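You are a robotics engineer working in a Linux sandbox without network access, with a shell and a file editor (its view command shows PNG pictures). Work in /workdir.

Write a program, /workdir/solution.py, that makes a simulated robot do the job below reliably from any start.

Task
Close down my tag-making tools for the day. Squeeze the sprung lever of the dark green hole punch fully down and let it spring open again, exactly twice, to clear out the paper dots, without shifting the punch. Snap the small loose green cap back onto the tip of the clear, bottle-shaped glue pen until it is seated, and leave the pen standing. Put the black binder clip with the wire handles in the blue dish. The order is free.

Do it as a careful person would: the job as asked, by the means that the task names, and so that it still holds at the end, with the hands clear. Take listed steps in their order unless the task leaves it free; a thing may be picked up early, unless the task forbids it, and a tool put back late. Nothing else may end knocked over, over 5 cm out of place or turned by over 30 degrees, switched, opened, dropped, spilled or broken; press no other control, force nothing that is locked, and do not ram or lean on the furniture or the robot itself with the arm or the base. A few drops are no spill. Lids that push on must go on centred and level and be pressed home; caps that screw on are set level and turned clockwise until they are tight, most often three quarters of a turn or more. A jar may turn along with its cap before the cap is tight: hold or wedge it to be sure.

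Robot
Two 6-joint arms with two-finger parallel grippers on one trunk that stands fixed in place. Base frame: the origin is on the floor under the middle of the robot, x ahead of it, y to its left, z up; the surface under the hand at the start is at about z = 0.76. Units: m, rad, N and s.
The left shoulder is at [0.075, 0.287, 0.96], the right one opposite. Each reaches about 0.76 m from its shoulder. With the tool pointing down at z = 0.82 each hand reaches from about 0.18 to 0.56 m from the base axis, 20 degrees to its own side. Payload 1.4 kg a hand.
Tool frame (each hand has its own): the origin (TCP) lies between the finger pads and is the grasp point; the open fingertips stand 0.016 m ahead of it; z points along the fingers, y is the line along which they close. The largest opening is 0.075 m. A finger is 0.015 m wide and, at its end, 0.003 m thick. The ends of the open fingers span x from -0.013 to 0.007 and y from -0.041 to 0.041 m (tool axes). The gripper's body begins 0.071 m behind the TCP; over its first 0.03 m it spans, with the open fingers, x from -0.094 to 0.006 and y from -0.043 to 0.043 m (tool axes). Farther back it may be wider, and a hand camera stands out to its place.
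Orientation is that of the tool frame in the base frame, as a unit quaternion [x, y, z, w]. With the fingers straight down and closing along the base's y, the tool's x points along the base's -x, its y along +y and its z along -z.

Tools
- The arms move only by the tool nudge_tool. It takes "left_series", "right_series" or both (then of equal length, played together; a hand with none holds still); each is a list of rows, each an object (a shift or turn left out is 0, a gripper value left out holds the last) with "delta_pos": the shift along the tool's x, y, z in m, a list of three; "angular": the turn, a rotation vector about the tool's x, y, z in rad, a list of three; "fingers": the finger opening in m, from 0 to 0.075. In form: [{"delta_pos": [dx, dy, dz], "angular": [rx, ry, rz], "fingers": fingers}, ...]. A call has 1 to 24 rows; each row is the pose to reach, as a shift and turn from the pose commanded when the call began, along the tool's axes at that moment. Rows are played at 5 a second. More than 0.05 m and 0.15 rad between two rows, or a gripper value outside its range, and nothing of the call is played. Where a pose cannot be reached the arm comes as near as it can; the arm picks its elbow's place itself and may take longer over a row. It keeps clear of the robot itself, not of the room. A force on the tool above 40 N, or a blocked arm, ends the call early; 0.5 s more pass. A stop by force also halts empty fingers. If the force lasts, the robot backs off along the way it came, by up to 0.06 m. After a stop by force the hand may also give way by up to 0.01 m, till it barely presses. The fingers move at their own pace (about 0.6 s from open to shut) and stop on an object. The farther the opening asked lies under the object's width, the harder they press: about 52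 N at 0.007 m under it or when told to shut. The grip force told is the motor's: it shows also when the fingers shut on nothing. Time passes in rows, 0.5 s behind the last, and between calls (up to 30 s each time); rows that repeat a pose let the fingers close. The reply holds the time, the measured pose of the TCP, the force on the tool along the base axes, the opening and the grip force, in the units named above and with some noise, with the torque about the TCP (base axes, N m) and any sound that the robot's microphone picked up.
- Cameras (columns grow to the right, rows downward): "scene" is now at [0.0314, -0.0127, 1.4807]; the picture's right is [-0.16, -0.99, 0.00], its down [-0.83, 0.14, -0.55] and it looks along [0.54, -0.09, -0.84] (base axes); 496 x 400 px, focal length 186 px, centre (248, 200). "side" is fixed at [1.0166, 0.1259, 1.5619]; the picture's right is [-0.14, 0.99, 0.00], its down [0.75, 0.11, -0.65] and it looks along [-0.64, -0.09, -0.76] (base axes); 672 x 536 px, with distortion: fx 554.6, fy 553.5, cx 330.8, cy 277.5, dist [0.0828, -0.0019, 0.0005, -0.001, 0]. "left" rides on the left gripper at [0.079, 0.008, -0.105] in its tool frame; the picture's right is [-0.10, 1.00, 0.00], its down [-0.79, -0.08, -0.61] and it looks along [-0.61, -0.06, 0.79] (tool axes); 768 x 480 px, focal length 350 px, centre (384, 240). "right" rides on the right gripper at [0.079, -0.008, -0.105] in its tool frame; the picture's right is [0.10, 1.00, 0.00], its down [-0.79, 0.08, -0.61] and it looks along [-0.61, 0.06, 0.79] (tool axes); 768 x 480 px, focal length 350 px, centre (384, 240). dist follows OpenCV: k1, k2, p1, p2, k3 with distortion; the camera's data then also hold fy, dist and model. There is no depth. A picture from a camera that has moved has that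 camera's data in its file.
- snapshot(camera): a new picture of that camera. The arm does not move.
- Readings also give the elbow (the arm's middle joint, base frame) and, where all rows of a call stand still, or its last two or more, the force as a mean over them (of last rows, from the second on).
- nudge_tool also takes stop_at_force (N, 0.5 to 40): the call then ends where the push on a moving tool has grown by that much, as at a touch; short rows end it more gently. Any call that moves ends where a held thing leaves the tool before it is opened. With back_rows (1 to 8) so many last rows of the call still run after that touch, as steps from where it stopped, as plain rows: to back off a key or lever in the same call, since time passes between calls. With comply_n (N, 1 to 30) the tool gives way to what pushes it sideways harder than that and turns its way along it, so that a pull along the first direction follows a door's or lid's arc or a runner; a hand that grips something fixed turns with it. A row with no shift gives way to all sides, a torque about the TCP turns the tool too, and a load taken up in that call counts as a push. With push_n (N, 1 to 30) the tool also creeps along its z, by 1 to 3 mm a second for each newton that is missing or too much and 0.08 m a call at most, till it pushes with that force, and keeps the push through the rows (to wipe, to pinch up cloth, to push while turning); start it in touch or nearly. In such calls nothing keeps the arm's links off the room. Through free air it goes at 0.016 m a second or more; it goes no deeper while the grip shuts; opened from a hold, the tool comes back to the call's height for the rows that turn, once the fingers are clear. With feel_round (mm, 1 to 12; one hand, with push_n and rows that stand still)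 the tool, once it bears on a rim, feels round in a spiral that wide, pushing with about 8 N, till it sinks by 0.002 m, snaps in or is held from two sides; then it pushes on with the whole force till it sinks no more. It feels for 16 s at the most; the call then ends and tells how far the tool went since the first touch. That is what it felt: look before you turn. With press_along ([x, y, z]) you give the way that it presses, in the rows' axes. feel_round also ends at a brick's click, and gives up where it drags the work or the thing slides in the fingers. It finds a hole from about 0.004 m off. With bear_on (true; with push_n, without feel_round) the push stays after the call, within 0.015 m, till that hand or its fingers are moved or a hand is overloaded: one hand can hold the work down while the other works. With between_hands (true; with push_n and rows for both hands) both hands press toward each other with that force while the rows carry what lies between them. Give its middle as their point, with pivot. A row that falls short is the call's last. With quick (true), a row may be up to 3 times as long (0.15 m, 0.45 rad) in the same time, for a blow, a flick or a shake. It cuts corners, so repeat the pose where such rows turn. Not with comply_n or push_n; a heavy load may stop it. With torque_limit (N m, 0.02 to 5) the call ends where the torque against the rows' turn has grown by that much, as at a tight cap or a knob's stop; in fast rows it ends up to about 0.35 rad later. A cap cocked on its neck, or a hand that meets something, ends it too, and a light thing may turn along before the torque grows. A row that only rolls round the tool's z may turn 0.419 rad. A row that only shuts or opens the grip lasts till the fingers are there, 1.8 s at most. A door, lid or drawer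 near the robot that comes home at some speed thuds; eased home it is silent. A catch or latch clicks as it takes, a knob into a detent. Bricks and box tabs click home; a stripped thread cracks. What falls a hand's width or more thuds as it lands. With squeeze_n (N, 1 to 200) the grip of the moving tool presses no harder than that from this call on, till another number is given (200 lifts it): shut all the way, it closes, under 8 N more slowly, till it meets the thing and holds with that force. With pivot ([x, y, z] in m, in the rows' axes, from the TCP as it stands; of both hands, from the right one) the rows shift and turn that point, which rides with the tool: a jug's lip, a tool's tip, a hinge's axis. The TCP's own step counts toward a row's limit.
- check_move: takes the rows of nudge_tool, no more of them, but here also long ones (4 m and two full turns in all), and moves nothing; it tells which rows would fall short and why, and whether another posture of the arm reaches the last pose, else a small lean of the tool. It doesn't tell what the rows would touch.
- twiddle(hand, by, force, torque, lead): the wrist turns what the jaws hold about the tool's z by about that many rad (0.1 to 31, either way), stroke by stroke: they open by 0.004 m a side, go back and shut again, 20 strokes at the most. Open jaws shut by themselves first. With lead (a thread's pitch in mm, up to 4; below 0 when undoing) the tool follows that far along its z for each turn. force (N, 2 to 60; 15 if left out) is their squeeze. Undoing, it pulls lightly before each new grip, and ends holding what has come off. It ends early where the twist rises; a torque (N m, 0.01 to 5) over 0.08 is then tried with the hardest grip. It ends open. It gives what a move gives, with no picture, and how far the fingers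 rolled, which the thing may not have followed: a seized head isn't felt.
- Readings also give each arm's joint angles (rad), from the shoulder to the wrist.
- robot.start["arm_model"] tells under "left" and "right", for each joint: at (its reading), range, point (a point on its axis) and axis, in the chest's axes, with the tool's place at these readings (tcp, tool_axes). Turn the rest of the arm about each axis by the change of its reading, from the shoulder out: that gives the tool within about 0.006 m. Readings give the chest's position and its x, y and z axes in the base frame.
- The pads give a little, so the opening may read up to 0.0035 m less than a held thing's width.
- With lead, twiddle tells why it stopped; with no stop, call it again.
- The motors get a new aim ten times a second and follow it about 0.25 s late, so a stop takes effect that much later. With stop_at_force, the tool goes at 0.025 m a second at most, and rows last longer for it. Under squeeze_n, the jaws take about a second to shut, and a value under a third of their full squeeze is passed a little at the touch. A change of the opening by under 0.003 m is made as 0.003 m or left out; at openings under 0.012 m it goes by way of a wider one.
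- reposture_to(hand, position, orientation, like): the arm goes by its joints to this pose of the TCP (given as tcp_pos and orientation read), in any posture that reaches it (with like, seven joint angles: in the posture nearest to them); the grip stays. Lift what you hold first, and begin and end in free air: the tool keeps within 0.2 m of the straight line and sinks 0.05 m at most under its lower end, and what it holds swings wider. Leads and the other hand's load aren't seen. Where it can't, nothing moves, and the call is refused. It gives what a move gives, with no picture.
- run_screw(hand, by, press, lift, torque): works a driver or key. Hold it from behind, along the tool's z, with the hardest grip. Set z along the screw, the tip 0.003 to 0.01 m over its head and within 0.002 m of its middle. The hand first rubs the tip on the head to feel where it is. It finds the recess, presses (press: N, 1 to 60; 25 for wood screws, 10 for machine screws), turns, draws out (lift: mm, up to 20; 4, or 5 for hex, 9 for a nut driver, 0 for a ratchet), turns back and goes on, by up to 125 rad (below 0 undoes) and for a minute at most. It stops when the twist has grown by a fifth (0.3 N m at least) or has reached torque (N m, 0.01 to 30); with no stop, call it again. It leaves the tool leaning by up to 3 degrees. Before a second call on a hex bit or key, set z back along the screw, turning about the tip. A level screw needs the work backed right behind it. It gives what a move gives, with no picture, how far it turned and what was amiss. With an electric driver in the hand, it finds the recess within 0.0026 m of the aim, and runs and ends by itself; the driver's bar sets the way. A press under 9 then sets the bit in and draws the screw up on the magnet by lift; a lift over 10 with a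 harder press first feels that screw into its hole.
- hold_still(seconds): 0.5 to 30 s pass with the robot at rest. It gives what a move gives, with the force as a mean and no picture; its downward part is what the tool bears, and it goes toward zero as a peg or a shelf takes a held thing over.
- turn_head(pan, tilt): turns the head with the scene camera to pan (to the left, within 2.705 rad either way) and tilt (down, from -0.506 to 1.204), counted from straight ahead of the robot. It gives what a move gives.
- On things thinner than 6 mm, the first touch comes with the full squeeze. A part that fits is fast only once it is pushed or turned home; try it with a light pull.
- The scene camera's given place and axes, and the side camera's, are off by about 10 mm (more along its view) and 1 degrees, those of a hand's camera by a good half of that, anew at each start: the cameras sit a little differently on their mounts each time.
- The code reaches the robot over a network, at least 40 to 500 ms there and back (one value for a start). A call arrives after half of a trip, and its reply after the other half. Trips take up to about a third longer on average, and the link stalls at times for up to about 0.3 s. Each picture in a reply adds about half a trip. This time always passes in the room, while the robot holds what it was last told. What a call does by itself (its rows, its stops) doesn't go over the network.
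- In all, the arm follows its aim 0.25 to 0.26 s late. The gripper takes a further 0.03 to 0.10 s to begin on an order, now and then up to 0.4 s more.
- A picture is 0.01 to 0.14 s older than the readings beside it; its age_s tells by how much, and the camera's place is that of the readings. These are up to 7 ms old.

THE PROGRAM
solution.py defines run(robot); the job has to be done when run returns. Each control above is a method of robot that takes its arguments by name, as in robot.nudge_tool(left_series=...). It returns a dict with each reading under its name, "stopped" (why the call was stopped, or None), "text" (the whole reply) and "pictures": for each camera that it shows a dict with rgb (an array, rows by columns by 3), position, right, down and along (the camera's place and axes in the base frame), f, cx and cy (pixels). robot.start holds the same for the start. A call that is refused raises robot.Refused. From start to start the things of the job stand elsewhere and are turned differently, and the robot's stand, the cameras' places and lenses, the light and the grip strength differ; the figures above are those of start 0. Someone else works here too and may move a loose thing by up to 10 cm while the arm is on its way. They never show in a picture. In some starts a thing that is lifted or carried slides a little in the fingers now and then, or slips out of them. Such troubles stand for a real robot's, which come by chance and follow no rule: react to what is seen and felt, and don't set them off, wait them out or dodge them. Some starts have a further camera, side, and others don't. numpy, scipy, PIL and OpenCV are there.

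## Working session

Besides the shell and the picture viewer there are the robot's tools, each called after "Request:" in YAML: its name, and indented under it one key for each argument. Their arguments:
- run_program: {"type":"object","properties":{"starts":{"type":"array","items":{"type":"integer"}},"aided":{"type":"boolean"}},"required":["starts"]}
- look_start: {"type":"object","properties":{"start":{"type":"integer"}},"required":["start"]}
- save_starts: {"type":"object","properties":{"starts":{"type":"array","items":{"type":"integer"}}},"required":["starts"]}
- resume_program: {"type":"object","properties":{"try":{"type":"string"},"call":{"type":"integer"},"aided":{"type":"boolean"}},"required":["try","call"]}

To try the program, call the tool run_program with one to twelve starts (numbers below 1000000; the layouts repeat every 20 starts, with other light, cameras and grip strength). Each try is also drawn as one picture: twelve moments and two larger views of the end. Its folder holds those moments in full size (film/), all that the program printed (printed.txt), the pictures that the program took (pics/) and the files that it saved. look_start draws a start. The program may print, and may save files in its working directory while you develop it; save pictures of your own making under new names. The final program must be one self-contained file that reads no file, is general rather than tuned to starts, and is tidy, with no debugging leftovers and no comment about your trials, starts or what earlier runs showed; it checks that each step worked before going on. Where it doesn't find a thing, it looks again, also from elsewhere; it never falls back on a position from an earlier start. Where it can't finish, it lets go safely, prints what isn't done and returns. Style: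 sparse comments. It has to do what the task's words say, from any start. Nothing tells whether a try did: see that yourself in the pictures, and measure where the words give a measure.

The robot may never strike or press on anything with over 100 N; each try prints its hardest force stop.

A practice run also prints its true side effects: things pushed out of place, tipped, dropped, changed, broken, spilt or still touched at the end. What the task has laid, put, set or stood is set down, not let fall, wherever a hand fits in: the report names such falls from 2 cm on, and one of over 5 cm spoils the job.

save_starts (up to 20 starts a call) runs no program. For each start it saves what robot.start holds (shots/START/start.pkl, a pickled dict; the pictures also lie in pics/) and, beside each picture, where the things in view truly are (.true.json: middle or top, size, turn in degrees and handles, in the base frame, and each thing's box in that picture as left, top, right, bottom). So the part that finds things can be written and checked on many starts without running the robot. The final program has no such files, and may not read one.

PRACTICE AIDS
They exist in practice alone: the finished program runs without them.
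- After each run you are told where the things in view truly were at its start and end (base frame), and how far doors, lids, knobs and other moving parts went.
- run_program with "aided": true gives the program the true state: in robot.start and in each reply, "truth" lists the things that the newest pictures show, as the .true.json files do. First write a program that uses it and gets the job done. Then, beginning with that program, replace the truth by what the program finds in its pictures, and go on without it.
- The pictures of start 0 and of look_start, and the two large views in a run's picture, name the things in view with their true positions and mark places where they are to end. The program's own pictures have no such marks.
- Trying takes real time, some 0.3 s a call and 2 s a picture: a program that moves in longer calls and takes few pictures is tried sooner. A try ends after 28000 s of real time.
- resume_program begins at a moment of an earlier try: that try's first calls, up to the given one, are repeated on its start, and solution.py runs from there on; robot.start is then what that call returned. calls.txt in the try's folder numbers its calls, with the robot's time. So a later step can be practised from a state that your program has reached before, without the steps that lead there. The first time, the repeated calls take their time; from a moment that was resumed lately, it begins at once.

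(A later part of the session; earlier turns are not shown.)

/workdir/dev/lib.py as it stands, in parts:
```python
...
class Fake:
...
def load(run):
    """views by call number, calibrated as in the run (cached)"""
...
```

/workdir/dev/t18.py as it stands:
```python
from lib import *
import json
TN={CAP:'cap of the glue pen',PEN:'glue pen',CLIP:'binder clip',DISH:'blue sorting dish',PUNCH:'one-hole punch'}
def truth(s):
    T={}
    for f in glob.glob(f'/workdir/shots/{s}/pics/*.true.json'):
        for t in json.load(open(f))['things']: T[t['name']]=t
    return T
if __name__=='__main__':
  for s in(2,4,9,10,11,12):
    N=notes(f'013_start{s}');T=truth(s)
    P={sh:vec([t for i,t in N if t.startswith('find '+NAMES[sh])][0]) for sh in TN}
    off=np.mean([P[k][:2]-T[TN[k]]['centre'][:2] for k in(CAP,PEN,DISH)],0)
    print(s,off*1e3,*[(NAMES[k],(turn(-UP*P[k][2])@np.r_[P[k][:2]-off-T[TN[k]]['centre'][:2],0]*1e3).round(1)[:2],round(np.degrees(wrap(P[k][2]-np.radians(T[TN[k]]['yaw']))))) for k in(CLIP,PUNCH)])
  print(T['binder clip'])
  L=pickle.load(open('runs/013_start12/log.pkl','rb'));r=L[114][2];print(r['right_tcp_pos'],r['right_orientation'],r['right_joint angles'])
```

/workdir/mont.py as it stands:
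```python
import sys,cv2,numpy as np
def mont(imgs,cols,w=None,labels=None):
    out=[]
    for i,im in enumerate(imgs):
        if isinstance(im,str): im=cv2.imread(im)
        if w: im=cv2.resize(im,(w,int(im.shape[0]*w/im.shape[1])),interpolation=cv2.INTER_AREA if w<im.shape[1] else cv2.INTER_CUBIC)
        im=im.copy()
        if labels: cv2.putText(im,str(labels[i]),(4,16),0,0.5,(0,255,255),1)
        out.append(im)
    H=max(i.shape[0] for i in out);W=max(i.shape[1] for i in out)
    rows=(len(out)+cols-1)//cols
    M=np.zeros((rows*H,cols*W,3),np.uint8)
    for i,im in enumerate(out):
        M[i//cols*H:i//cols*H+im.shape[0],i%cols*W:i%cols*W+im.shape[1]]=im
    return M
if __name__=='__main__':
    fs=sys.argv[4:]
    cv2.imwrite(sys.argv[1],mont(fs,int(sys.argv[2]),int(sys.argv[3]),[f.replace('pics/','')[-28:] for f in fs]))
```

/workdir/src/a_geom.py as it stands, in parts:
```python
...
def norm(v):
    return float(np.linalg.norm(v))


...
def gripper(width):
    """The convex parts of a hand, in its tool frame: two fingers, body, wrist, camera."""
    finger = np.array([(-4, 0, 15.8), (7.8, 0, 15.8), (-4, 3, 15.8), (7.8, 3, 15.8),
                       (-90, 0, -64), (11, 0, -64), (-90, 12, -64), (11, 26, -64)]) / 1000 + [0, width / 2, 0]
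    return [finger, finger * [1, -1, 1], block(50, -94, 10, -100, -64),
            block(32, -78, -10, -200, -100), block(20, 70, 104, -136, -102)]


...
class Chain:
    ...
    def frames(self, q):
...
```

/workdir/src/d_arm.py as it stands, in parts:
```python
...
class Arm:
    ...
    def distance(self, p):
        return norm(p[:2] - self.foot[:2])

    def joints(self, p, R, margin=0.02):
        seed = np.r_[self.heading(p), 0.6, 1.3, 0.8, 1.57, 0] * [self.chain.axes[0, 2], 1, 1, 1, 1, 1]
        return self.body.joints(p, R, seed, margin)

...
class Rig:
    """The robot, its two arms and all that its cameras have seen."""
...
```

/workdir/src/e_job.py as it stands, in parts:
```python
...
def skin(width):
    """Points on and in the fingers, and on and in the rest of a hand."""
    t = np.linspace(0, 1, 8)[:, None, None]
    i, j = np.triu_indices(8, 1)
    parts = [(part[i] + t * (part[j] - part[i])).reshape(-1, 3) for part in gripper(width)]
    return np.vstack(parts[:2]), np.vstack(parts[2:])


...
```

```bash
cd /workdir && cat src/b_calib.py; cat dev/rec.py; cat dev/exp9.py
```

```text
# ---------------------------------------------------------------- cameras and calibration

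FINGERTIP = np.array([0.0069, 0.0015, 0.0149])
GIVE = np.array([0, 0.00075, 0.0015, 0.005, 0.005, 0])
GRID = np.array([[0, 0.001, 0.1], [0.001, 0, -0.5], [0, 0, 1]])
GRID_SIZE = (1050, 750)


def colours(rgb, hint=None):
    """Redness, blueness and brightness on a log scale, counted from the table's, and the table's own."""
    f = np.log(rgb.astype(np.float32) + 6)
    c = np.dstack([f[..., 0] - f[..., 1], f[..., 2] - f[..., 1], f[..., 1]])
    s = cv2.resize(c, None, fx=0.125, fy=0.125, interpolation=cv2.INTER_AREA).reshape(-1, 3)
    s = s[s[:, 2] > np.percentile(s[:, 2], 45)]
    if hint is None:
        counts, edges, _ = np.histogram2d(s[:, 0], s[:, 1], 100, [[-0.5, 0.5]] * 2)
        counts = ndimage.gaussian_filter(counts, 1.5)
        peaks = np.argwhere((counts == ndimage.maximum_filter(counts, 7)) & (counts > 0.2 * counts.max()))
        hint = edges[peaks[np.argmax(peaks[:, 1] - peaks[:, 0])]] + 0.005
    table = np.r_[hint[:2], np.median(s[:, 2])]
    for _ in range(2):
        alike = s[np.abs(s[:, :2] - table[:2]).max(axis=1) < 0.035]
        if len(alike) > 60:
            table = np.median(alike, axis=0)
    return c - table.astype(np.float32), table


class View:
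    """One picture and the place that it was taken from."""

    def __init__(self, picture, hand=None, hint=None):
        self.hand = hand
        self.rgb = np.ascontiguousarray(picture["rgb"])
        self.c = np.array(picture["position"], float)
        self.R = Rotation.from_matrix(np.c_[picture["right"], picture["down"], picture["along"]]).as_matrix()
        self.K = np.array([[picture["f"], 0, picture["cx"] - 0.5],
                           [0, picture.get("fy", picture["f"]), picture["cy"] - 0.5], [0, 0, 1]])
        colour, self.white = colours(self.rgb, hint)
        red, blue, light = cv2.split(cv2.GaussianBlur(colour, (0, 0), 1.5))
        self.bare = (np.abs(red) < 0.05) & (np.abs(blue) < 0.065) & (light > -0.5)
        pale = ramp(-red - 0.4 * blue, 0.03, 0.07) * ramp(red, -0.2, -0.15) * ramp(blue, -0.24, -0.18)
        pale *= ramp(light, -0.9, -0.6) * ramp(-blue, 0, 0.03) * ramp(-red, -0.02, 0.01)
        red, blue, light = cv2.split(cv2.GaussianBlur(colour, (0, 0), 0.7))
        paints = {"green": ramp(-red, 0.1, 0.22) * ramp(-blue, -0.02, 0.02),
                  "blue": ramp(-red, 0.08, 0.16) * ramp(blue, -0.03, 0.02),
                  "black": ramp(-light, 0.55, 0.9) * ramp(-np.abs(red), -0.16, -0.1), "pale": pale}
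        self.paints = {name: (255 * paint).astype(np.uint8) for name, paint in paints.items()}
        self.dull = (light < -0.3) & (red > -0.12)
        self.links, self.pinned = 0, False

    def project(self, points):
        x = (np.asarray(points) - self.c) @ self.R @ self.K.T
        return x[..., :2] / np.maximum(x[..., 2:], 1e-3)

    def sees(self, points, border=0):
        uv = self.project(points)
        return np.all((uv >= border) & (uv <= np.array(self.rgb.shape[1::-1]) - 1 - border), axis=-1)

    def rays(self, uv):
        uv = np.asarray(uv, float)
        return np.concatenate([uv, np.ones_like(uv[..., :1])], axis=-1) @ np.linalg.inv(self.K).T @ self.R.T

    def lift(self, uv, height=0.0):
        """Where pixels lie on a level plane."""
        d = self.rays(uv)
        return self.c + d * (TABLE + height - self.c[2]) / np.minimum(d[..., 2:], -1e-3)

    def hide(self, parts):
        """Marks what the robot's own parts cover."""
        mask = np.zeros(self.dull.shape, np.uint8)
        for part in parts:
            ahead = part[(part - self.c) @ self.R[:, 2] > 0.02]
            if len(ahead) > 3:
                cv2.fillConvexPoly(mask, cv2.convexHull(np.round(self.project(ahead)).astype(np.int32)), 1)
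        inner = cv2.erode(mask, np.ones((41, 41), np.uint8))
        outer = cv2.dilate(mask, np.ones((19, 19), np.uint8))
        self.clear = 255 * (1 - cv2.dilate(inner | (outer & self.dull), np.ones((3, 3), np.uint8)))

    def flatten(self):
        """The table's grain as seen from straight above."""
        c = self.c
        self.H = self.K @ self.R.T @ np.array([[1, 0, -c[0]], [0, 1, -c[1]], [0, 0, TABLE - c[2]]]) @ GRID
        rows, cols = np.mgrid[:self.rgb.shape[0], :self.rgb.shape[1]]
        d = self.rays(np.dstack([cols, rows])[::4, ::4])
        drop = -d[..., 2] / np.linalg.norm(d, axis=-1)
        near = (drop > 0.3) & (c[2] - TABLE < 0.55 * drop)
        near = cv2.resize(near.astype(np.uint8), self.rgb.shape[1::-1], interpolation=cv2.INTER_NEAREST)
        bare = cv2.erode(self.bare.astype(np.uint8) & near, np.ones((7, 7), np.uint8), borderValue=0)
        back = cv2.WARP_INVERSE_MAP
        mask = cv2.warpPerspective(bare, self.H, GRID_SIZE, flags=back | cv2.INTER_NEAREST)
        ahead = self.H[2, 0] * np.arange(GRID_SIZE[0]) + self.H[2, 1] * np.arange(GRID_SIZE[1])[:, None] + self.H[2, 2]
        mask[ahead < 0.02] = 0
        grey = np.log(cv2.cvtColor(self.rgb.astype(np.float32), cv2.COLOR_RGB2GRAY) + 6)
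        grey = cv2.GaussianBlur(grey, (0, 0), float(np.clip(0.14 / (c[2] - TABLE), 0.5, 1.2)))
        grey = cv2.warpPerspective(grey, self.H, GRID_SIZE, flags=back | cv2.INTER_LINEAR)
        m = mask.astype(np.float32)
        grain = (grey - cv2.blur(grey * m, (15, 15)) / (cv2.blur(m, (15, 15)) + 1e-4)) * m
        grain = cv2.GaussianBlur(grain, (0, 0), 0.7)
        grain /= np.sqrt(cv2.blur(grain * grain, (21, 21)) + 2e-6)
        self.grain = np.clip(grain * 40, -120, 120).astype(np.int8)
        self.core = cv2.erode(mask, np.ones((25, 25), np.uint8), borderValue=0)[::10, ::10] > 0

    def match(self, other, reach, half=16):
        """Pixel pairs that show the same bit of table, each with its weight."""
        cells = np.argwhere(self.core & other.core) * 10
        edge = half + reach + 1
        cells = cells[(cells.min(axis=1) >= edge) & np.all(cells < np.array(GRID_SIZE[::-1]) - edge, axis=1)]
        cells = cells[np.random.default_rng(0).permutation(len(cells))[:48]]
        found = []
        for y, x in cells:
            patch = self.grain[y - half:y + half + 1, x - half:x + half + 1].astype(np.float32)
            area = other.grain[y - edge + 1:y + edge, x - edge + 1:x + edge].astype(np.float32)
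            score = cv2.matchTemplate(area, patch, cv2.TM_CCORR) / (patch.size * 1600)
            _, best, _, (j, i) = cv2.minMaxLoc(score)
            if best < 0.3 or min(i, j) == 0 or max(i, j) == 2 * reach:
                continue
            w = score[i - 1:i + 2, j - 1:j + 2]
            mixed = (w[0, 2] + w[2, 0] - w[2, 2] - w[0, 0]) / 4
            bend = np.array([[2 * best - w[1, 2] - w[1, 0], mixed], [mixed, 2 * best - w[2, 1] - w[0, 1]]])
            if np.linalg.det(bend) < 1e-4:
                continue
            shift = np.linalg.solve(bend, [(w[1, 2] - w[1, 0]) / 2, (w[2, 1] - w[0, 1]) / 2])
            if np.abs(shift).max() < 1.5:
                weight = np.linalg.cholesky(bend * 25 / max(1 - best, 0.25)).T[:, ::-1] * 1000
                found.append((x, y, x + j - reach + shift[0], y + i - reach + shift[1], *weight.ravel()))
        if len(found) < 8:
            return None
        found = np.array(found)
        _, good = cv2.findHomography(found[:, :2], found[:, 2:4], cv2.RANSAC, 1.5)
        if good is None or good.sum() < max(8, 0.3 * len(found)):
            return None
        found = found[good[:, 0] > 0]
        return (cv2.perspectiveTransform(found[None, :, :2].copy(), self.H)[0],
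                cv2.perspectiveTransform(found[None, :, 2:4].copy(), other.H)[0], found[:, 4:].reshape(-1, 2, 2))

    def ground(self, uv):
        """Table points under pixels, and how they move with the camera."""
        d = self.rays(uv)
        arm = d * (TABLE - self.c[2]) / d[:, 2:]
        slide = np.zeros((len(uv), 2, 3))
        slide[:, 0, 0] = slide[:, 1, 1] = 1
        slide[:, :, 2] = -d[:, :2] / d[:, 2:]
        return (self.c + arm)[:, :2], np.concatenate([slide, np.cross(arm[:, None], slide)], axis=2)


def find_tips(grey, guesses):
    """The pixels of the two fingertips in a picture where only the fingers are dark."""
    tips = []
    for u, v in np.round(guesses).astype(int):
        box = grey[v - 45:v + 60, u - 50:u + 50].astype(np.float32)
        dark = np.percentile(box, 5)
        labels, _ = ndimage.label(ndimage.binary_opening(box < 0.6 * dark + 0.4 * np.percentile(box, 80)))
        sizes = np.bincount(labels[-1], minlength=2)
        rows, cols = np.nonzero(labels == 1 + np.argmax(sizes[1:]))
        if len(rows) < 300 or rows.min() < 6:
            return None
        top = rows.min()
        mid = int(cols[rows <= top + 2].mean())
        if not 12 <= mid < box.shape[1] - 12:
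            return None
        tip = box[top - 4:top + 6, mid - 10:mid + 11]
        light = np.median(tip[:2])
        cover = np.clip((light - tip) / (light - np.percentile(tip[-3:], 15)), -0.1, 1)
        cover[~ndimage.binary_dilation(cover > 0.4, iterations=2)] = 0
        area = np.cumsum(cover.sum(axis=1))
        if not 25 < area[-1] < 85:
            return None
        depth = np.interp(20, np.maximum.accumulate(area), np.arange(10) + 0.5)
        share = np.clip(depth + 0.5 - np.arange(10), 0, 1)[:, None] * cover
        tips.append((u - 60 + mid + share.sum(axis=0) @ np.arange(21) / share.sum(), v - 49 + top + depth - 3))
    return np.array(tips)


class Body:
    """What is known of one arm's errors: joint zeros, the camera's mount, the shift and tilt of its foot."""

    SPREAD = np.r_[0.02, 0.006, 0.008, [0.035] * 3, [0.005] * 3, [0.006] * 3, [0.004] * 3, [0.015] * 2]

    def __init__(self, start, hand):
        self.chain = Chain(start["arm_model"][hand], np.array(start["chest position"]))
        view = View(start["pictures"][hand])
        R = Rotation.from_quat(start[hand + "_orientation"]).as_matrix()
        self.lens, self.facing, self.K = R.T @ (view.c - start[hand + "_tcp_pos"]), R.T @ view.R, view.K
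        self.errors = np.zeros(17)
        self.tips = None

    def bend(self, q):
        return self.errors[:6] + GIVE * self.chain.load(q)

    def tool(self, q, offset=(0, 0, 0)):
        p, R, J = self.chain.jacobian(q + self.bend(q), offset)
        foot, tilt = self.chain.points[0], turn(np.r_[self.errors[15:], 0])
        return foot + self.errors[12:15] + tilt @ (p - foot), tilt @ R, np.vstack([tilt @ J[:3], tilt @ J[3:]])

    def joints(self, p, R, q, margin=0.0):
        """The readings at which the tool truly has this pose, and by how much they miss it."""
        foot, tilt = self.chain.points[0], turn(np.r_[self.errors[15:], 0])
        true, miss = self.chain.solve(foot + tilt.T @ (p - foot - self.errors[12:15]), tilt.T @ R, q, margin)
        q = true - self.bend(true)
        limits = self.chain.limits
        return q, max(miss, np.max(limits[:, 0] + margin - q), np.max(q - limits[:, 1] + margin))

    def mount(self):
        return self.lens + self.errors[6:9], turn(self.errors[9:12]) @ self.facing

    def holder(self, view):
        """The tool's pose when this view was taken."""
        lens, facing = self.mount()
        R = view.R @ facing.T
        return view.c - R @ lens, R

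    def camera(self, q):
        lens, facing = self.mount()
        c, R, J = self.tool(q, lens)
        slopes = np.zeros((6, 17))
        slopes[:, :6], slopes[:3, 6:9], slopes[3:, 9:12], slopes[:3, 12:15] = J, R, R, np.eye(3)
        slopes[:3, 15:], slopes[3:5, 15:] = np.cross(np.eye(3)[:2], c - self.chain.points[0]).T, np.eye(2)
        return c, R @ facing, slopes

    def tip_pixels(self, width, errors=None):
        e = self.errors if errors is None else errors
        points = np.array([(FINGERTIP + [0, width / 2, 0]) * [1, side, 1] for side in (-1, 1)])
        x = (points - self.lens - e[6:9]) @ turn(e[9:12]) @ self.facing @ self.K.T
        return x[:, :2] / x[:, 2:]


class Survey:
    """Ties all hand pictures together by the table's grain, and so learns the arms' errors."""

    def __init__(self, start):
        self.bodies = {hand: Body(start, hand) for hand in HANDS}
        self.views, self.pairs = [], []

    def add(self, picture, hand, q):
        whites = [v.white for v in self.views if v.hand == hand and v.links]
        body, view = self.bodies[hand], View(picture, hand, np.median(whites, axis=0) if whites else None)
        R = view.R @ body.facing.T
        view.q = body.chain.solve(view.c - R @ body.lens, R, q, -1)[0]
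        view.c, view.R, _ = body.camera(view.q)
        settled = sum(v.hand == hand and v.links > 0 for v in self.views) >= 4
        self.views.append(view)
        if not settled and self.link(view, 50):
            self.adjust(6)
        if self.link(view, 22):
            self.adjust(3)
        return view

    def link(self, view, reach, count=4):
        view.flatten()
        others = [v for v in self.views if v is not view and (v.core & view.core).sum() > 40]
        others.sort(key=lambda v: -(v.core & view.core).sum() * (1.5 if v.hand != view.hand else 1))
        pairs = []
        for other in others[:count + 2]:
            found = view.match(other, reach) if len(pairs) < count else None
            if found:
                pairs.append((view, other, *found))
        if pairs:
            self.pairs = [p for p in self.pairs if p[0] is not view] + pairs
            for v in self.views:
                v.links = sum(v is p[0] or v is p[1] for p in self.pairs)
        return bool(pairs)

    def polish(self):
        """Matches everything anew, now that the pictures lie flat, and pins them as the map."""
        for view in self.views:
            view.flatten()
        for view in self.views:
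            self.link(view, 22)
        self.adjust(5)
        for view in self.views:
            view.pinned = view.links > 1

    def measure_tips(self, hand, width):
        body = self.bodies[hand]
        greys = [cv2.cvtColor(v.rgb, cv2.COLOR_RGB2GRAY) for v in self.views if v.hand == hand]
        for share in (50, 75, 100):
            tips = find_tips(np.percentile(greys, share, axis=0), body.tip_pixels(width, 0 * body.errors))
            if tips is not None:
                body.tips = (tips, width)
                return

    def adjust(self, rounds):
        slot = {id(v): 34 + 6 * i + np.arange(6) for i, v in enumerate(self.views)}
        own = {hand: 17 * i + np.arange(17) for i, hand in enumerate(HANDS)}
        size = 34 + 6 * len(self.views)

        def add(columns, J, gap):
            A[np.ix_(columns, columns)] += J.T @ J
            b[columns] -= J.T @ gap

        for n in range(rounds):
            A, b = np.zeros((size, size)), np.zeros(size)
            for hand, body in self.bodies.items():
                add(own[hand], np.diag(1 / body.SPREAD), body.errors / body.SPREAD)
                if body.tips:
                    seen, width = body.tips
                    now = body.tip_pixels(width)
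                    J = np.array([body.tip_pixels(width, body.errors + 1e-5 * e) - now for e in np.eye(17)]) / 1e-5
                    add(own[hand], J.reshape(17, 4).T / 0.4, (now - seen).ravel() / 0.4)
            for v in self.views:
                c, R, slopes = self.bodies[v.hand].camera(v.q)
                play = slopes[:, :6] @ slopes[:, :6].T * 0.0015 ** 2 + np.diag(np.repeat([0.0003, 0.0007], 3) ** 2)
                W = np.linalg.inv(np.linalg.cholesky(play))
                gap = W @ pose_gap(v.c, v.R, c, R)
                trust = 1 / np.sqrt(1 + gap @ gap / 30)
                add(np.r_[own[v.hand], slot[id(v)]], trust * W @ np.c_[-slopes, np.eye(6)], trust * gap)
                if v.pinned:
                    add(slot[id(v)], 1e6 * np.eye(6), np.zeros(6))
            for one, two, uv1, uv2, W in self.pairs:
                (x1, J1), (x2, J2) = one.ground(uv1), two.ground(uv2)
                J, gap = np.concatenate([J1, -J2], axis=2), x1 - x2
                J[:, :, [2, 8]] -= gap[..., None] / (one.c[2] + two.c[2] - 2 * TABLE)
                J, gap = W @ J, (W @ gap[..., None])[..., 0]
                trust = 1 / np.sqrt(1 + np.sum(gap ** 2, axis=1) / (4 if n >= rounds // 2 else 400))
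                add(np.r_[slot[id(one)], slot[id(two)]], (J * trust[:, None, None]).reshape(-1, 12),
                    (gap * trust[:, None]).ravel())
            step = np.linalg.solve(A, b)
            for hand, body in self.bodies.items():
                body.errors = body.errors + step[own[hand]]
            for v in self.views:
                d = step[slot[id(v)]]
                v.c, v.R = v.c + d[:3], turn(d[3:]) @ v.R




# ---- development wrapper
import pickle as _pk, time as _time, traceback as _tb
np.set_printoptions(precision=4, suppress=True, linewidth=200)
_LOG = []
def note(*a):
    with open('notes.txt', 'a') as f: print(f'[{len(_LOG)-1}]', *a, file=f)
def extra(r): return [x for x in r['text'].split('\n') if not x.startswith(('t:', 'left_', 'right_', 'chest', 'head', 'left joints', 'right joints', 'taken', 'stops so far'))]
class _Rec:
    def __init__(s, r): s.r = r; s.start = r.start; s.Refused = r.Refused; _LOG.append(('start', {}, r.start))
    def __getattr__(s, n):
        def f(**kw):
            r = getattr(s.r, n)(**kw); _LOG.append((n, kw, r))
            if extra(r): note('REPLY', extra(r))
            if n == 'snapshot' and r.get('truth'):
                note('  TRUE', {t['name'][:6]: t.get('middle') for t in r['truth'] if t['name'] in ('glue pen', 'cap of the glue pen', 'binder clip')})
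            return r
        return f
_run = run
def run(robot):
    try: _run(_Rec(robot))
    except Exception: note(_tb.format_exc()); print('CRASH', _tb.format_exc()[-300:])
    finally: _pk.dump(_LOG, open('log.pkl', 'wb'))


def run(robot):
    import re, pickle
    rig = Rig(robot)
    rig.arms['left'].park()
    arm = rig.arms['right']
    p = np.array([0.4, -0.15, 0.95]); arm.travel(p, attitude(arm.heading(p), 0.3))
    rng = np.random.default_rng(0); out = []
    for n in range(400):
        head, z, lean, tw = rng.uniform(-0.2, 1.3), rng.uniform(0.72, 0.97), rng.uniform(-0.2, 0.85), rng.uniform(-1.5, 1.5) * (n % 3 > 0)
        p0, R0 = arm.chain.pose(arm.aim); rows = []; rs = np.arange(0.40, 0.11, -0.0125); poses = []
        for r in rs:
            p = np.r_[(arm.foot + r * flat(head))[:2], z]; R = attitude(head + tw, lean); poses.append((p, R))
            rows.append({"delta_pos": (R0.T @ (p - p0)).tolist(), "angular": turn_of(R0.T @ R).tolist()})
        out.append((head, z, lean, tw, poses, robot.check_move(right_series=rows)['text']))
    pickle.dump(out, open('body.pkl', 'wb'))
```

```bash
cd /workdir && export OMP_NUM_THREADS=1 && python3 - <<'E'
import pickle,re,collections,numpy as np
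d=pickle.load(open('runs/016_start15/body.pkl','rb'))
c=collections.Counter()
for h,z,l,t,poses,text in d:
    for m in re.findall(r'row \d+: ([^;)]*)',text): c[re.sub(r'[\d.]+','#',m)[:150]]+=1
for k,v in c.most_common(20): print(v,k)
for x in d[:6]: print(np.round(x[:4],2), x[5][:600].replace('\n',' | '))
E
cat dev/lib.py | head -60; cat dev/t21.py
```

```text
352 the arm would meet the robot's body
16 joint # at its end (# is at the shoulder
1 joint #, # at its end (# is at the shoulder
[ 0.76  0.79 -0.16 -0.  ] right hand would fall short: row 18, 19, 20, 21, 22, 23, 24 (row 18: the arm would meet the robot's body; short by 0.013 m and 0.0 rad; no clear posture reaches the last pose from here)
[1.02 0.95 0.44 0.69] every row is in reach
[ 0.62  0.95  0.66 -1.49] right hand would fall short: row 23, 24 (row 23: joint 4, 6 at its end (1 is at the shoulder); short by 0.013 m and 0.0 rad; no clear posture reaches the last pose from here)
[ 1.09  0.73  0.57 -0.  ] right hand would fall short: row 4, 5, 6, 7, 8, 9, 10, 11, 12, 13, 14, 15, 16, 17, 18, 19, 20, 21, 22, 23, 24 (row 4: the arm would meet the robot's body; short by 0.012 m and 0.0 rad; no clear posture reaches the last pose from here)
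[ 1.09  0.86  0.11 -0.23] right hand would fall short: row 9, 10, 11, 12, 13, 14, 15, 16, 17, 18, 19, 20, 21, 22, 23, 24 (row 9: the arm would meet the robot's body; short by 0.008 m and 0.0 rad; no clear posture reaches the last pose from here)
[-0.16  0.75  0.5   0.44] right hand would fall short: row 14, 15, 16, 17, 18, 19, 20, 21, 22, 23, 24 (row 14: the arm would meet the robot's body; short by 0.013 m and 0.0 rad; no clear posture reaches the last pose from here)
import sys,glob,pickle,time,os
sys.path.insert(0,'/workdir');os.chdir('/workdir')
exec(compile(''.join(open(f).read() for f in sorted(glob.glob('src/*.py'))),'all.py','exec'))
_LOG=[]
note=print
from mont import mont
np.set_printoptions(precision=3,suppress=True,linewidth=200)
def pics(run):
    L=pickle.load(open(f'runs/{run}/log.pkl','rb'));last=None;out=[]
    for i,l in enumerate(L):
        n,kw,r=l[:3]
        if 'left_tcp_pos' in r: last=r
        if n=='snapshot' and kw['camera'] in HANDS:
            h=kw['camera'];out.append((r['pictures'][h],h,np.array(last[h+'_joint angles'])[[0,1,3,4,5,6]],last,i))
    return L,out
def ortho(v,o,ax,ay,x0,x1,y0,y1,res=0.0001,grid=0.005):
    """picture resampled on the plane o+x*ax+y*ay, y upward"""
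    xs=np.arange(x0,x1,res);ys=np.arange(y1,y0,-res)
    P=np.array(o)+xs[None,:,None]*ax+ys[:,None,None]*ay
    uv=v.project(P).astype(np.float32)
    im=cv2.remap(v.rgb[...,::-1].copy(),uv[...,0],uv[...,1],cv2.INTER_CUBIC)
    im=(255*(im/255.)**0.7).astype(np.uint8);ov=im.copy()
    for x in np.arange(np.ceil(x0/grid),x1/grid): cv2.line(ov,(int((x*grid-x0)/res),0),(int((x*grid-x0)/res),len(ys)),(0,0,255) if x==0 else (255,255,0),1)
    for y in np.arange(np.ceil(y0/grid),y1/grid): cv2.line(ov,(0,int((y1-y*grid)/res)),(len(xs),int((y1-y*grid)/res)),(0,0,255) if y==0 else (255,255,0),1)
    return cv2.addWeighted(im,0.6,ov,0.4,0)
def tri(vs,uvs):
    A=np.zeros((3,3));b=np.zeros(3)
    for v,uv in zip(vs,uvs):
        d=v.rays(uv);d/=norm(d);M=np.eye(3)-np.outer(d,d);A+=M;b+=M@v.c
    return np.linalg.solve(A,b)
class Fake:
    def __init__(s,st): s.start=st
def load(run):
    """views by call number, calibrated as in the run (cached)"""
    L,P=pics(run);f=f'runs/{run}/views.pkl'
    if not os.path.exists(f):
        rig=Rig(Fake(L[0][2]));out={}
        for n,(pic,h,q,last,i) in enumerate(P):
            rig.state=last;rig.call=lambda *a,**k:{'pictures':{h:pic}}
            v=rig.look(rig.arms[h]);v.call=i
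            if n in(7,15): rig.survey.measure_tips(h,0.075)
            if n==15: rig.survey.polish()
        pickle.dump(({v.call:(v.hand,v.c,v.R,v.white,v.width,v.beside,v.links,v.q) for v in rig.survey.views},rig.survey.bodies),open(f,'wb'))
    D,bodies=pickle.load(open(f,'rb'))
    class Lazy(dict):
        def __missing__(s,i):
            h,c,R,white,width,beside,links,q=D[i]
            v=View(L[i][2]['pictures'][h],h,white);v.c,v.R,v.width,v.beside,v.links,v.q,v.call=c,R,width,beside,links,q,i
            p,R=bodies[h].holder(v);v.hide([p+part@R.T for part in gripper(width)[:3]]+beside);s[i]=v;return v
    V=Lazy();V.calls=sorted(D);V.bodies=bodies;V.L=L
    return V
def notes(run): 
    import re
    return [(int(m[1]),m[2].strip()) for m in (re.match(r'\[(\d+)\] (.*)',l) for l in open(f'runs/{run}/notes.txt')) if m]
def vec(t): return np.array([float(x) for x in t[t.rindex('[')+1:t.rindex(']')].split()])
def overlay(v,shape,place,size=200):
    p=Patch(v,shape,*shape.pose(place));b,a=p.draw(*shape.pose(place))
    M=np.c_[np.eye(2),-p.corner]*p.zoom*size/128
    im=cv2.warpAffine(v.rgb[...,::-1].copy(),M,(size,size),flags=cv2.INTER_CUBIC)
    pm=cv2.resize(np.dstack([(1-p.clear).reshape(128,128)*200,p.paint.reshape(128,128)*255,0*b]).astype(np.uint8),(size,size))
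from t18 import *
import sys
note=lambda *a:None
import lib;lib.note=note
def job_for(s):
    st=pickle.load(open(f'shots/{s}/start.pkl','rb'));j=Job(Fake(st));T={**truth(s%20+20),**truth(s)}
    for sh,n in TN.items():
        t=T[n];yaw=np.radians(t['yaw']+90) if sh.turns else 0
        j.places[sh]=np.r_[np.array(t['centre'][:2])-0.0152*flat(yaw)[:2]*(sh is CLIP),yaw]
    return j
def desc(arm,p,R): return f"{arm.hand[0].upper()} lean {lean_of(R):.2f} tw {wrap(np.arctan2(-R[0,1],R[1,1])-arm.heading(p)):.2f}"
def clipplan(j):
    dish=j.places[DISH];arm=min(j.arms,key=lambda a:a.distance(dish))
    pick=j.plan_clip(arm,np.interp(arm.distance(dish),(0.47,0.66),(0,0.8)))
    if not pick: return None,None,arm
    _,p,R=pick;clip=j.places.pop(CLIP)
    body=R.T@(spot(clip)-p)*[1,0,1];h=np.arctan2(-R[0,1],R[1,1]);axes=R.T@turn(UP*(h+np.pi*(np.cos(h-clip[2])<0)))
    arm.cargo=body+np.vstack([CLIP.points,block(6,12,42,7,9)])@axes.T
    drop=j.plan_drop(arm,body+axes@(0.008,0,0),lean_of(R));j.places[CLIP]=clip;arm.cargo=np.zeros((0,3))
    return pick,drop,arm
if __name__=='__main__':
  for s in range(20):
    j=job_for(s);o=[];t=time.time()
    try: arm,R=j.plan_cap(spot(j.places[CAP],PINCH),CAP);o.append('cap '+desc(arm,spot(j.places[CAP]),R))
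    except Trouble as e: o.append(str(e))
    del j.places[CAP]
    pick,drop,arm=clipplan(j)
    if pick:
        R=pick[2];sk=wrap(2*(np.arctan2(-R[0,1],R[1,1])-j.places[CLIP][2]))/2
        o.append(f'clip {pick[0]:.2f} {desc(arm,*pick[1:])} sk {sk:.2f} room {j.room(arm,[pick[1:]],0.055,CLIP):.3f} bank {R[2,1]:.2f}')
        o.append(f'drop {drop[0]:.2f} {desc(arm,*drop[1:])}' if drop else 'NODROP')
    else: o.append('NOPICK')
    del j.places[CLIP]
    try: arm,R=j.plan_punch();o.append('punch '+desc(arm,j.paddle(0),R))
    except Trouble as e: o.append(str(e))
    print(s,' | '.join(o),f'{time.time()-t:.1f}s')
```

```bash
cd /workdir/dev && export OMP_NUM_THREADS=1 && cat > t23.py <<'E'
from lib import *
import re
d=pickle.load(open('runs/016_start15/body.pkl','rb'))
st=pickle.load(open('shots/15/start.pkl','rb'));rig=Rig(Fake(st));arm=rig.arms['right']
print(arm.chain.points, arm.chain.limits)
rows=[]
for h,z,l,t,poses,text in d:
    m=re.search(r"row (\d+): the arm would meet",text)
    if m:
        k=int(m[1])-1
        if k>0:
            p=(poses[k][0]+poses[k-1][0])/2;R=poses[k][1];rows.append((h,z,l,t,p,R))
print(len(rows))
out=[]
for h,z,l,t,p,R in rows:
    lens=p+R@arm.body.lens
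    q=arm.joints(p,R)[0];pts=arm.chain.frames(q)[2]
    out.append(np.r_[h,z,l,t,arm.distance(p),p,lens,arm.distance(lens),pts[3],pts[4],q])
out=np.array(out);pickle.dump(rows,open('/tmp/brows.pkl','wb'))
for r in out[np.argsort(out[:,0])][::6]: print(np.round(r[:12],3), np.round(r[15:18],2))
E
python3 t23.py
```

```text
[[ 0.06  -0.3    0.919]
 [ 0.077 -0.31   0.96 ]
 [ 0.1   -0.323  1.223]
 [ 0.319 -0.448  1.223]
 [ 0.354 -0.468  1.149]
 [ 0.32  -0.449  1.114]] [[-2.583  3.019]
 [-1.536  2.059]
 [ 0.55   3.054]
 [-1.536  1.536]
 [ 0.035  3.107]
 [-2.059  2.059]]
322
[-0.194  0.849  0.192  0.     0.194  0.25  -0.337  0.849  0.153 -0.326  0.937  0.096] [ 0.3  -0.35  1.03]
[-0.182  0.898  0.553  0.438  0.156  0.214 -0.328  0.898  0.097 -0.367  0.946  0.076] [ 0.2  -0.35  1.08]
[-0.162  0.766  0.054  0.696  0.144  0.202 -0.323  0.766  0.133 -0.373  0.867  0.103] [ 0.27 -0.31  0.94]
[-0.139  0.769  0.792 -1.012  0.181  0.24  -0.325  0.769  0.179 -0.209  0.786  0.15 ] [ 0.24 -0.23  0.92]
[-0.115  0.779  0.373  1.133  0.169  0.228 -0.319  0.779  0.175 -0.419  0.848  0.166] [ 0.26 -0.35  0.96]
[-0.082  0.897  0.748  1.183  0.131  0.191 -0.311  0.897  0.139 -0.43   0.92   0.152] [ 0.18 -0.41  1.04]
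[-0.067  0.796  0.475 -0.691  0.219  0.278 -0.315  0.796  0.187 -0.239  0.853  0.141] [ 0.29 -0.29  0.98]
[-0.028  0.84   0.555  0.     0.194  0.254 -0.305  0.84   0.131 -0.31   0.888  0.072] [ 0.24 -0.3   1.03]
[-0.013  0.874  0.085 -0.     0.169  0.229 -0.302  0.874  0.141 -0.309  0.972  0.081] [ 0.3  -0.3   1.05]
[ 0.008  0.896  0.662  1.445  0.131  0.191 -0.299  0.896  0.184 -0.426  0.93   0.177] [ 0.22 -0.38  1.05]
[ 0.03   0.794  0.833 -1.358  0.181  0.241 -0.294  0.794  0.202 -0.169  0.806  0.193] [ 0.25 -0.18  0.93]
[ 0.061  0.911  0.697 -1.102  0.144  0.204 -0.291  0.911  0.132 -0.184  0.94   0.136] [ 0.2  -0.21  1.07]
[ 0.115  0.877  0.322 -0.938  0.131  0.19  -0.285  0.877  0.111 -0.211  0.951  0.103] [ 0.22 -0.27  1.06]
[ 0.152  0.763  0.208  0.531  0.194  0.252 -0.271  0.763  0.18  -0.339  0.85   0.126] [ 0.3  -0.26  0.94]
[ 0.199  0.855  0.265  1.293  0.144  0.201 -0.271  0.855  0.201 -0.376  0.935  0.16 ] [ 0.24 -0.26  1.03]
[ 0.242  0.825  0.81  -0.123  0.269  0.321 -0.236  0.825  0.192 -0.259  0.84   0.138] [ 0.26 -0.24  1.  ]
[ 0.274  0.766  0.724  0.937  0.181  0.235 -0.251  0.766  0.196 -0.374  0.792  0.155] [ 0.25 -0.33  0.93]
[ 0.286  0.876  0.367 -1.285  0.144  0.198 -0.259  0.876  0.131 -0.17   0.945  0.148] [ 0.22 -0.23  1.05]
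[ 0.304  0.782  0.753 -1.476  0.194  0.245 -0.242  0.782  0.187 -0.125  0.805  0.216] [ 0.24 -0.14  0.92]
[ 0.334  0.904  0.422 -0.879  0.131  0.184 -0.257  0.904  0.082 -0.204  0.967  0.099] [ 0.19 -0.22  1.08]
[ 0.348  0.746  0.461  1.281  0.181  0.231 -0.238  0.746  0.245 -0.355  0.805  0.193] [ 0.27 -0.27  0.92]
[ 0.407  0.77  -0.105  0.     0.144  0.192 -0.243  0.77   0.133 -0.277  0.882  0.076] [ 0.29 -0.2   0.93]
[ 0.427  0.818 -0.058 -1.16   0.156  0.202 -0.235  0.818  0.143 -0.192  0.927  0.136] [ 0.28 -0.26  0.98]
[ 0.461  0.959  0.325 -0.     0.131  0.178 -0.241  0.959  0.084 -0.297  1.033  0.024] [ 0.2  -0.23  1.15]
[ 0.501  0.812  0.049 -1.236  0.169  0.208 -0.219  0.812  0.14  -0.168  0.913  0.154] [ 0.27 -0.23  0.98]
[ 0.519  0.857  0.108 -0.     0.181  0.217 -0.21   0.857  0.143 -0.261  0.953  0.091] [ 0.27 -0.18  1.03]
[ 0.55   0.906 -0.014 -0.336  0.131  0.172 -0.231  0.906  0.098 -0.255  1.012  0.058] [ 0.25 -0.2   1.07]
[ 0.589  0.836  0.034  0.     0.169  0.2   -0.206  0.836  0.136 -0.258  0.938  0.086] [ 0.27 -0.16  1.01]
[ 0.62   0.812  0.436 -0.     0.194  0.218 -0.187  0.812  0.128 -0.261  0.874  0.078] [ 0.22 -0.18  1.  ]
[ 0.639  0.734  0.378 -1.417  0.269  0.276 -0.14   0.734  0.19  -0.066  0.802  0.267] [ 0.29 -0.1   0.91]
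[ 0.654  0.926  0.359  0.94   0.119  0.154 -0.228  0.926  0.165 -0.338  0.997  0.111] [ 0.19 -0.22  1.11]
[ 0.663  0.753 -0.195 -0.273  0.156  0.183 -0.204  0.753  0.133 -0.233  0.871  0.099] [ 0.29 -0.15  0.9 ]
[ 0.68   0.759  0.846  0.667  0.231  0.24  -0.154  0.759  0.218 -0.284  0.77   0.159] [ 0.25 -0.24  0.92]
[ 0.707  0.833  0.264 -0.     0.194  0.207 -0.174  0.833  0.133 -0.247  0.913  0.09 ] [ 0.24 -0.15  1.02]
[ 0.739  0.858  0.208  0.     0.194  0.203 -0.169  0.858  0.135 -0.242  0.944  0.095] [ 0.24 -0.14  1.04]
[ 0.766  0.773 -0.063 -1.124  0.169  0.182 -0.183  0.773  0.111 -0.165  0.883  0.144] [ 0.27 -0.18  0.94]
[ 0.803  0.827 -0.056  0.491  0.219  0.212 -0.142  0.827  0.199 -0.215  0.937  0.163] [ 0.25 -0.06  0.99]
[ 0.821  0.912 -0.116 -1.182  0.119  0.141 -0.213  0.912  0.076 -0.197  1.025  0.104] [ 0.24 -0.22  1.07]
[ 0.832  0.951  0.603 -0.337  0.181  0.182 -0.166  0.951  0.076 -0.232  0.992  0.07 ] [ 0.15 -0.17  1.14]
[ 0.851  0.747 -0.149  0.468  0.244  0.221 -0.116  0.747  0.213 -0.179  0.863  0.194] [ 0.26 -0.02  0.9 ]
[ 0.876  0.841  0.849  0.     0.319  0.264 -0.055  0.841  0.186 -0.161  0.851  0.188] [ 0.22 -0.11  1.02]
[ 0.896  0.862  0.827 -0.     0.231  0.205 -0.119  0.862  0.129 -0.226  0.874  0.101] [ 0.16 -0.17  1.04]
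[ 0.925  0.761  0.524 -0.     0.319  0.252 -0.045  0.761  0.185 -0.147  0.812  0.198] [ 0.25 -0.05  0.95]
[ 0.94   0.807  0.411  0.939  0.281  0.226 -0.073  0.807  0.268 -0.179  0.871  0.24 ] [ 0.26 -0.07  0.99]
[ 0.976  0.722  0.448  0.     0.331  0.246 -0.025  0.722  0.187 -0.127  0.782  0.215] [ 0.25 -0.02  0.91]
[ 1.015  0.86   0.103 -0.     0.269  0.202 -0.072  0.86   0.161 -0.152  0.956  0.179] [ 0.24 -0.01  1.04]
[ 1.033  0.866  0.3   -0.     0.269  0.198 -0.069  0.866  0.15  -0.165  0.943  0.162] [ 0.21 -0.04  1.05]
[ 1.057  0.761  0.345  1.375  0.394  0.253  0.043  0.761  0.342 -0.023  0.833  0.395] [0.29 0.07 0.94]
[ 1.086  0.728  0.566 -0.     0.369  0.232  0.026  0.728  0.181 -0.086  0.774  0.246] [0.22 0.01 0.92]
[ 1.094  0.957  0.482 -0.     0.181  0.143 -0.139  0.957  0.096 -0.248  1.013  0.063] [ 0.14 -0.14  1.15]
[ 1.109  0.79   0.227  0.024  0.381  0.23   0.042  0.79   0.194 -0.053  0.874  0.281] [0.25 0.08 0.97]
[ 1.136  0.848 -0.039 -0.823  0.294  0.184 -0.033  0.848  0.115 -0.064  0.955  0.242] [0.25 0.02 1.01]
[ 1.159  0.896  0.017  0.     0.156  0.123 -0.157  0.896  0.097 -0.234  0.999  0.076] [ 0.16 -0.08  1.07]
[ 1.199  0.952  0.64  -0.312  0.194  0.131 -0.119  0.952  0.057 -0.222  0.989  0.078] [ 0.1  -0.14  1.14]
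```

```bash
cd /workdir/dev && export OMP_NUM_THREADS=1 && cat > t24.py <<'E'
from lib import *
from scipy.optimize import least_squares
rows=pickle.load(open('/tmp/brows.pkl','rb'))
G=np.vstack(gripper(0.075))
P=np.array([p+G@R.T for *_,p,R in rows])
def dist(P,b):
    x,y,z0,z1=b
    return np.sqrt(np.maximum(P[...,0]-x,0)**2+np.maximum(np.abs(P[...,1])-y,0)**2+np.maximum(np.maximum(P[...,2]-z1,z0-P[...,2]),0)**2).min(axis=-1)
def res(v):
    return np.min([dist(P,b) for b in v[1:].reshape(-1,4)],axis=0)-v[0]
best=None
rng=np.random.default_rng(0)
for nb in (2,3):
  best=None
  for k in range(25):
    v=np.r_[0.03,np.array([[0.13,0.1,0.5,0.85],[0.09,0.34,0.82,0.9],[0.05,0.1,0.8,1.3]])[:nb].ravel()];v=v+rng.normal(0,0.02,len(v))
    r=least_squares(res,v,loss='soft_l1',f_scale=0.008)
    if best is None or r.cost<best.cost: best=r
  e=res(best.x);print(best.x[0],best.x[1:].reshape(-1,4),np.percentile(e,[0,2,10,50,90,98,100]))
for i in np.argsort(-e)[:12]: print(np.round(rows[i][:4],2),rows[i][4],e[i].round(3))
E
python3 t24.py
```

```text
-3.2205760709876443e-16 [[0.036 0.255 0.594 0.877]
 [0.208 0.347 0.783 0.991]] [0. 0. 0. 0. 0. 0. 0.]
-1.650544473164972e-10 [[0.162 0.075 0.477 0.855]
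 [0.221 0.362 0.797 0.988]
 [0.106 0.126 0.796 1.268]] [0. 0. 0. 0. 0. 0. 0.]
[ 0.76  0.79 -0.16 -0.  ] [ 0.201 -0.167  0.787] 0.0
[ 1.09  0.73  0.57 -0.  ] [0.232 0.026 0.728] 0.0
[ 1.09  0.86  0.11 -0.23] [ 0.2   -0.028  0.855] 0.0
[-0.16  0.75  0.5   0.44] [ 0.301 -0.338  0.751] 0.0
[0.72 0.82 0.85 0.  ] [ 0.28  -0.105  0.816] 0.0
[ 0.83  0.88  0.52 -0.33] [ 0.2   -0.148  0.883] 0.0
[ 0.    0.9   0.35 -0.57] [ 0.204 -0.299  0.9  ] 0.0
[ 0.53  0.94  0.78 -0.  ] [ 0.26  -0.183  0.942] 0.0
[ 0.66  0.8   0.42 -0.49] [ 0.233 -0.166  0.8  ] 0.0
[-0.07  0.93  0.63 -0.  ] [ 0.278 -0.316  0.928] 0.0
[ 0.48  0.92  0.04 -1.34] [ 0.166 -0.245  0.919] 0.0
[ 0.41  0.77 -0.1   0.  ] [ 0.192 -0.243  0.77 ] 0.0
```

```bash
cd /workdir/dev && export OMP_NUM_THREADS=1 && cat > t24.py <<'E'
from lib import *
from scipy.optimize import least_squares
rows=pickle.load(open('/tmp/brows.pkl','rb'))
G=np.vstack(gripper(0.075))
P=np.array([p+G@R.T for *_,p,R in rows])
def dist(P,b):
    x,y,z0,z1=b
    d=np.stack([P[...,0]-x,np.abs(P[...,1])-y,np.maximum(P[...,2]-z1,z0-P[...,2])],-1)
    return (np.linalg.norm(np.maximum(d,0),axis=-1)+np.minimum(d.max(-1),0)).min(axis=-1)
def res(v):
    return np.min([dist(P,b) for b in v.reshape(-1,4)],axis=0)-M
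rng=np.random.default_rng(0)
for M in (0.0,0.02,0.04):
 for nb in (2,3):
  best=None
  for k in range(15):
    v=np.array([[0.13,0.1,0.5,0.85],[0.09,0.34,0.82,0.9],[0.05,0.1,0.8,1.3]])[:nb].ravel();v=v+rng.normal(0,0.02,len(v))
    r=least_squares(res,v,loss='soft_l1',f_scale=0.008)
    if best is None or r.cost<best.cost: best=r
  e=res(best.x);print(M,best.x.reshape(-1,4),np.percentile(e,[0,2,10,50,90,98,100]))
for i in np.argsort(-e)[:12]: print(np.round(rows[i][:4],2),rows[i][4],e[i].round(3))
E
python3 t24.py
```

```text
0.0 [[0.158 0.165 0.81  0.865]
 [0.383 1.347 0.911 0.925]] [-0.019 -0.01  -0.006 -0.002  0.013  0.025  0.03 ]
0.0 [[ 0.355  7.56   0.992  1.002]
 [ 0.183  0.363  0.818  0.834]
 [-0.006  0.13   0.82   1.297]] [-0.008 -0.007 -0.005 -0.001  0.007  0.014  0.026]
0.02 [[ 0.316 29.234  0.93   0.904]
 [ 0.13   0.316  0.813  0.843]] [-0.016 -0.009 -0.006 -0.001  0.013  0.023  0.028]
0.02 [[0.373 0.454 0.93  0.904]
 [0.125 0.338 0.451 0.845]
 [0.027 0.019 0.784 1.297]] [-0.028 -0.01  -0.006 -0.002  0.013  0.023  0.03 ]
0.04 [[ 0.319  1.381  0.943  0.88 ]
 [ 0.087  0.083 -1.011  0.817]] [-0.009 -0.008 -0.008 -0.001  0.017  0.026  0.032]
0.04 [[ 0.274  0.428  0.973  0.908]
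 [ 0.108  0.405 -2.006  0.822]
 [-0.022  0.032  0.824  1.298]] [-0.031 -0.008 -0.007 -0.002  0.014  0.024  0.031]
[ 0.24  0.92  0.09 -0.  ] [ 0.2   -0.266  0.918] 0.031
[ 0.48  0.92  0.04 -1.34] [ 0.166 -0.245  0.919] 0.03
[ 0.54  0.92  0.08 -1.08] [ 0.162 -0.238  0.92 ] 0.029
[-0.19  0.92  0.2  -1.18] [ 0.189 -0.324  0.916] 0.028
[ 0.56  0.92  0.03 -0.  ] [ 0.171 -0.23   0.924] 0.025
[0.1  0.92 0.31 1.47] [ 0.191 -0.287  0.922] 0.025
[ 1.29  0.92  0.31 -0.  ] [ 0.11  -0.126  0.915] 0.024
[ 0.23  0.92 -0.11  1.24] [ 0.176 -0.272  0.924] 0.024
[-0.02  0.92  0.16  0.  ] [ 0.216 -0.303  0.924] 0.024
[0.04 0.79 0.51 0.  ] [ 0.316 -0.289  0.793] 0.023
[1.17 0.91 0.09 1.31] [ 0.111 -0.179  0.908] 0.022
[ 1.08  0.93  0.21 -0.  ] [ 0.134 -0.162  0.926] 0.022
```

```bash
cd /workdir/dev && export OMP_NUM_THREADS=1 && cat > t24.py <<'E'
from lib import *
from scipy.optimize import least_squares
rows=pickle.load(open('/tmp/brows.pkl','rb'))
G=np.vstack(gripper(0.075)[:3]+gripper(0.075)[4:])
G=np.vstack([np.vstack(skin(0.075))[::7],G])
P=np.array([p+G@R.T for *_,p,R in rows]);print(P.shape)
def dist(P,b):
    x,y,z1=b
    d=np.stack([P[...,0]-x,np.abs(P[...,1])-y,P[...,2]-z1],-1)
    return (np.linalg.norm(np.maximum(d,0),axis=-1)+np.minimum(d.max(-1),0)).min(axis=-1)
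def res(v):
    return np.min([dist(P,b) for b in v.reshape(-1,3)],axis=0)-M
rng=np.random.default_rng(0)
for M in (0.0,0.03,0.06):
 for nb in (1,2,3):
  best=None
  for k in range(6):
    v=np.array([[0.13,0.15,0.85],[0.09,0.34,0.9],[0.05,0.1,1.3]])[:nb].ravel();v=v+rng.normal(0,0.02,len(v))-M
    r=least_squares(res,v,loss='soft_l1',f_scale=0.008)
    if best is None or r.cost<best.cost: best=r
  e=res(best.x);print(M,best.x,np.percentile(e,[0,2,10,50,90,98,100]))
for i in np.argsort(-e)[:12]: print(np.round(rows[i][:4],2),rows[i][4],e[i].round(3))
E
python3 t24.py
```

```text
(322, 192, 3)
0.0 [0.152 0.507 0.905] [-0.054 -0.042 -0.025 -0.001  0.031  0.061  0.079]
0.0 [0.157 0.361 0.864 0.093 0.372 0.977] [-0.073 -0.039 -0.018 -0.     0.019  0.032  0.048]
0.0 [0.2   0.009 0.846 0.151 0.359 0.904 0.09  0.097 1.334] [-0.054 -0.041 -0.025 -0.     0.031  0.061  0.079]
0.03 [0.124 0.321 0.878] [-0.057 -0.044 -0.028 -0.001  0.031  0.061  0.079]
0.03 [0.131 0.12  0.85  0.122 0.366 0.879] [-0.057 -0.044 -0.029 -0.     0.03   0.06   0.078]
0.03 [0.046 0.178 0.946 0.125 0.329 0.871 0.044 0.05  1.265] [-0.061 -0.041 -0.024 -0.     0.031  0.067  0.083]
0.06 [0.097 0.331 0.854] [-0.061 -0.048 -0.032  0.     0.029  0.062  0.073]
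0.06 [0.104 0.076 0.836 0.094 0.345 0.856] [-0.059 -0.049 -0.033 -0.     0.031  0.061  0.073]
0.06 [ 0.104  0.028  0.852  0.095  0.331  0.855 -0.026  0.054  1.234] [-0.06  -0.049 -0.033 -0.     0.03   0.062  0.073]
[ 0.35  0.93  0.33 -0.  ] [ 0.23  -0.238  0.93 ] 0.073
[0.41 0.95 0.52 0.  ] [ 0.238 -0.223  0.951] 0.072
[-0.18  0.93  0.32 -0.19] [ 0.226 -0.33   0.927] 0.071
[-0.15  0.97  0.66 -0.  ] [ 0.252 -0.328  0.967] 0.069
[ 0.07  0.96  0.64 -0.  ] [ 0.266 -0.284  0.961] 0.068
[-0.02  0.92  0.16  0.  ] [ 0.216 -0.303  0.924] 0.067
[ 0.7   0.97  0.54 -0.  ] [ 0.199 -0.183  0.966] 0.062
[0.02 0.96 0.73 0.  ] [ 0.279 -0.295  0.963] 0.06
[ 0.39  0.97  0.77 -0.  ] [ 0.262 -0.216  0.968] 0.057
[ 0.46  0.91  0.33 -0.  ] [ 0.223 -0.219  0.913] 0.055
[0.05 0.92 0.47 0.  ] [ 0.266 -0.29   0.92 ] 0.054
[-0.01  0.87  0.08 -0.  ] [ 0.229 -0.302  0.874] 0.054
```

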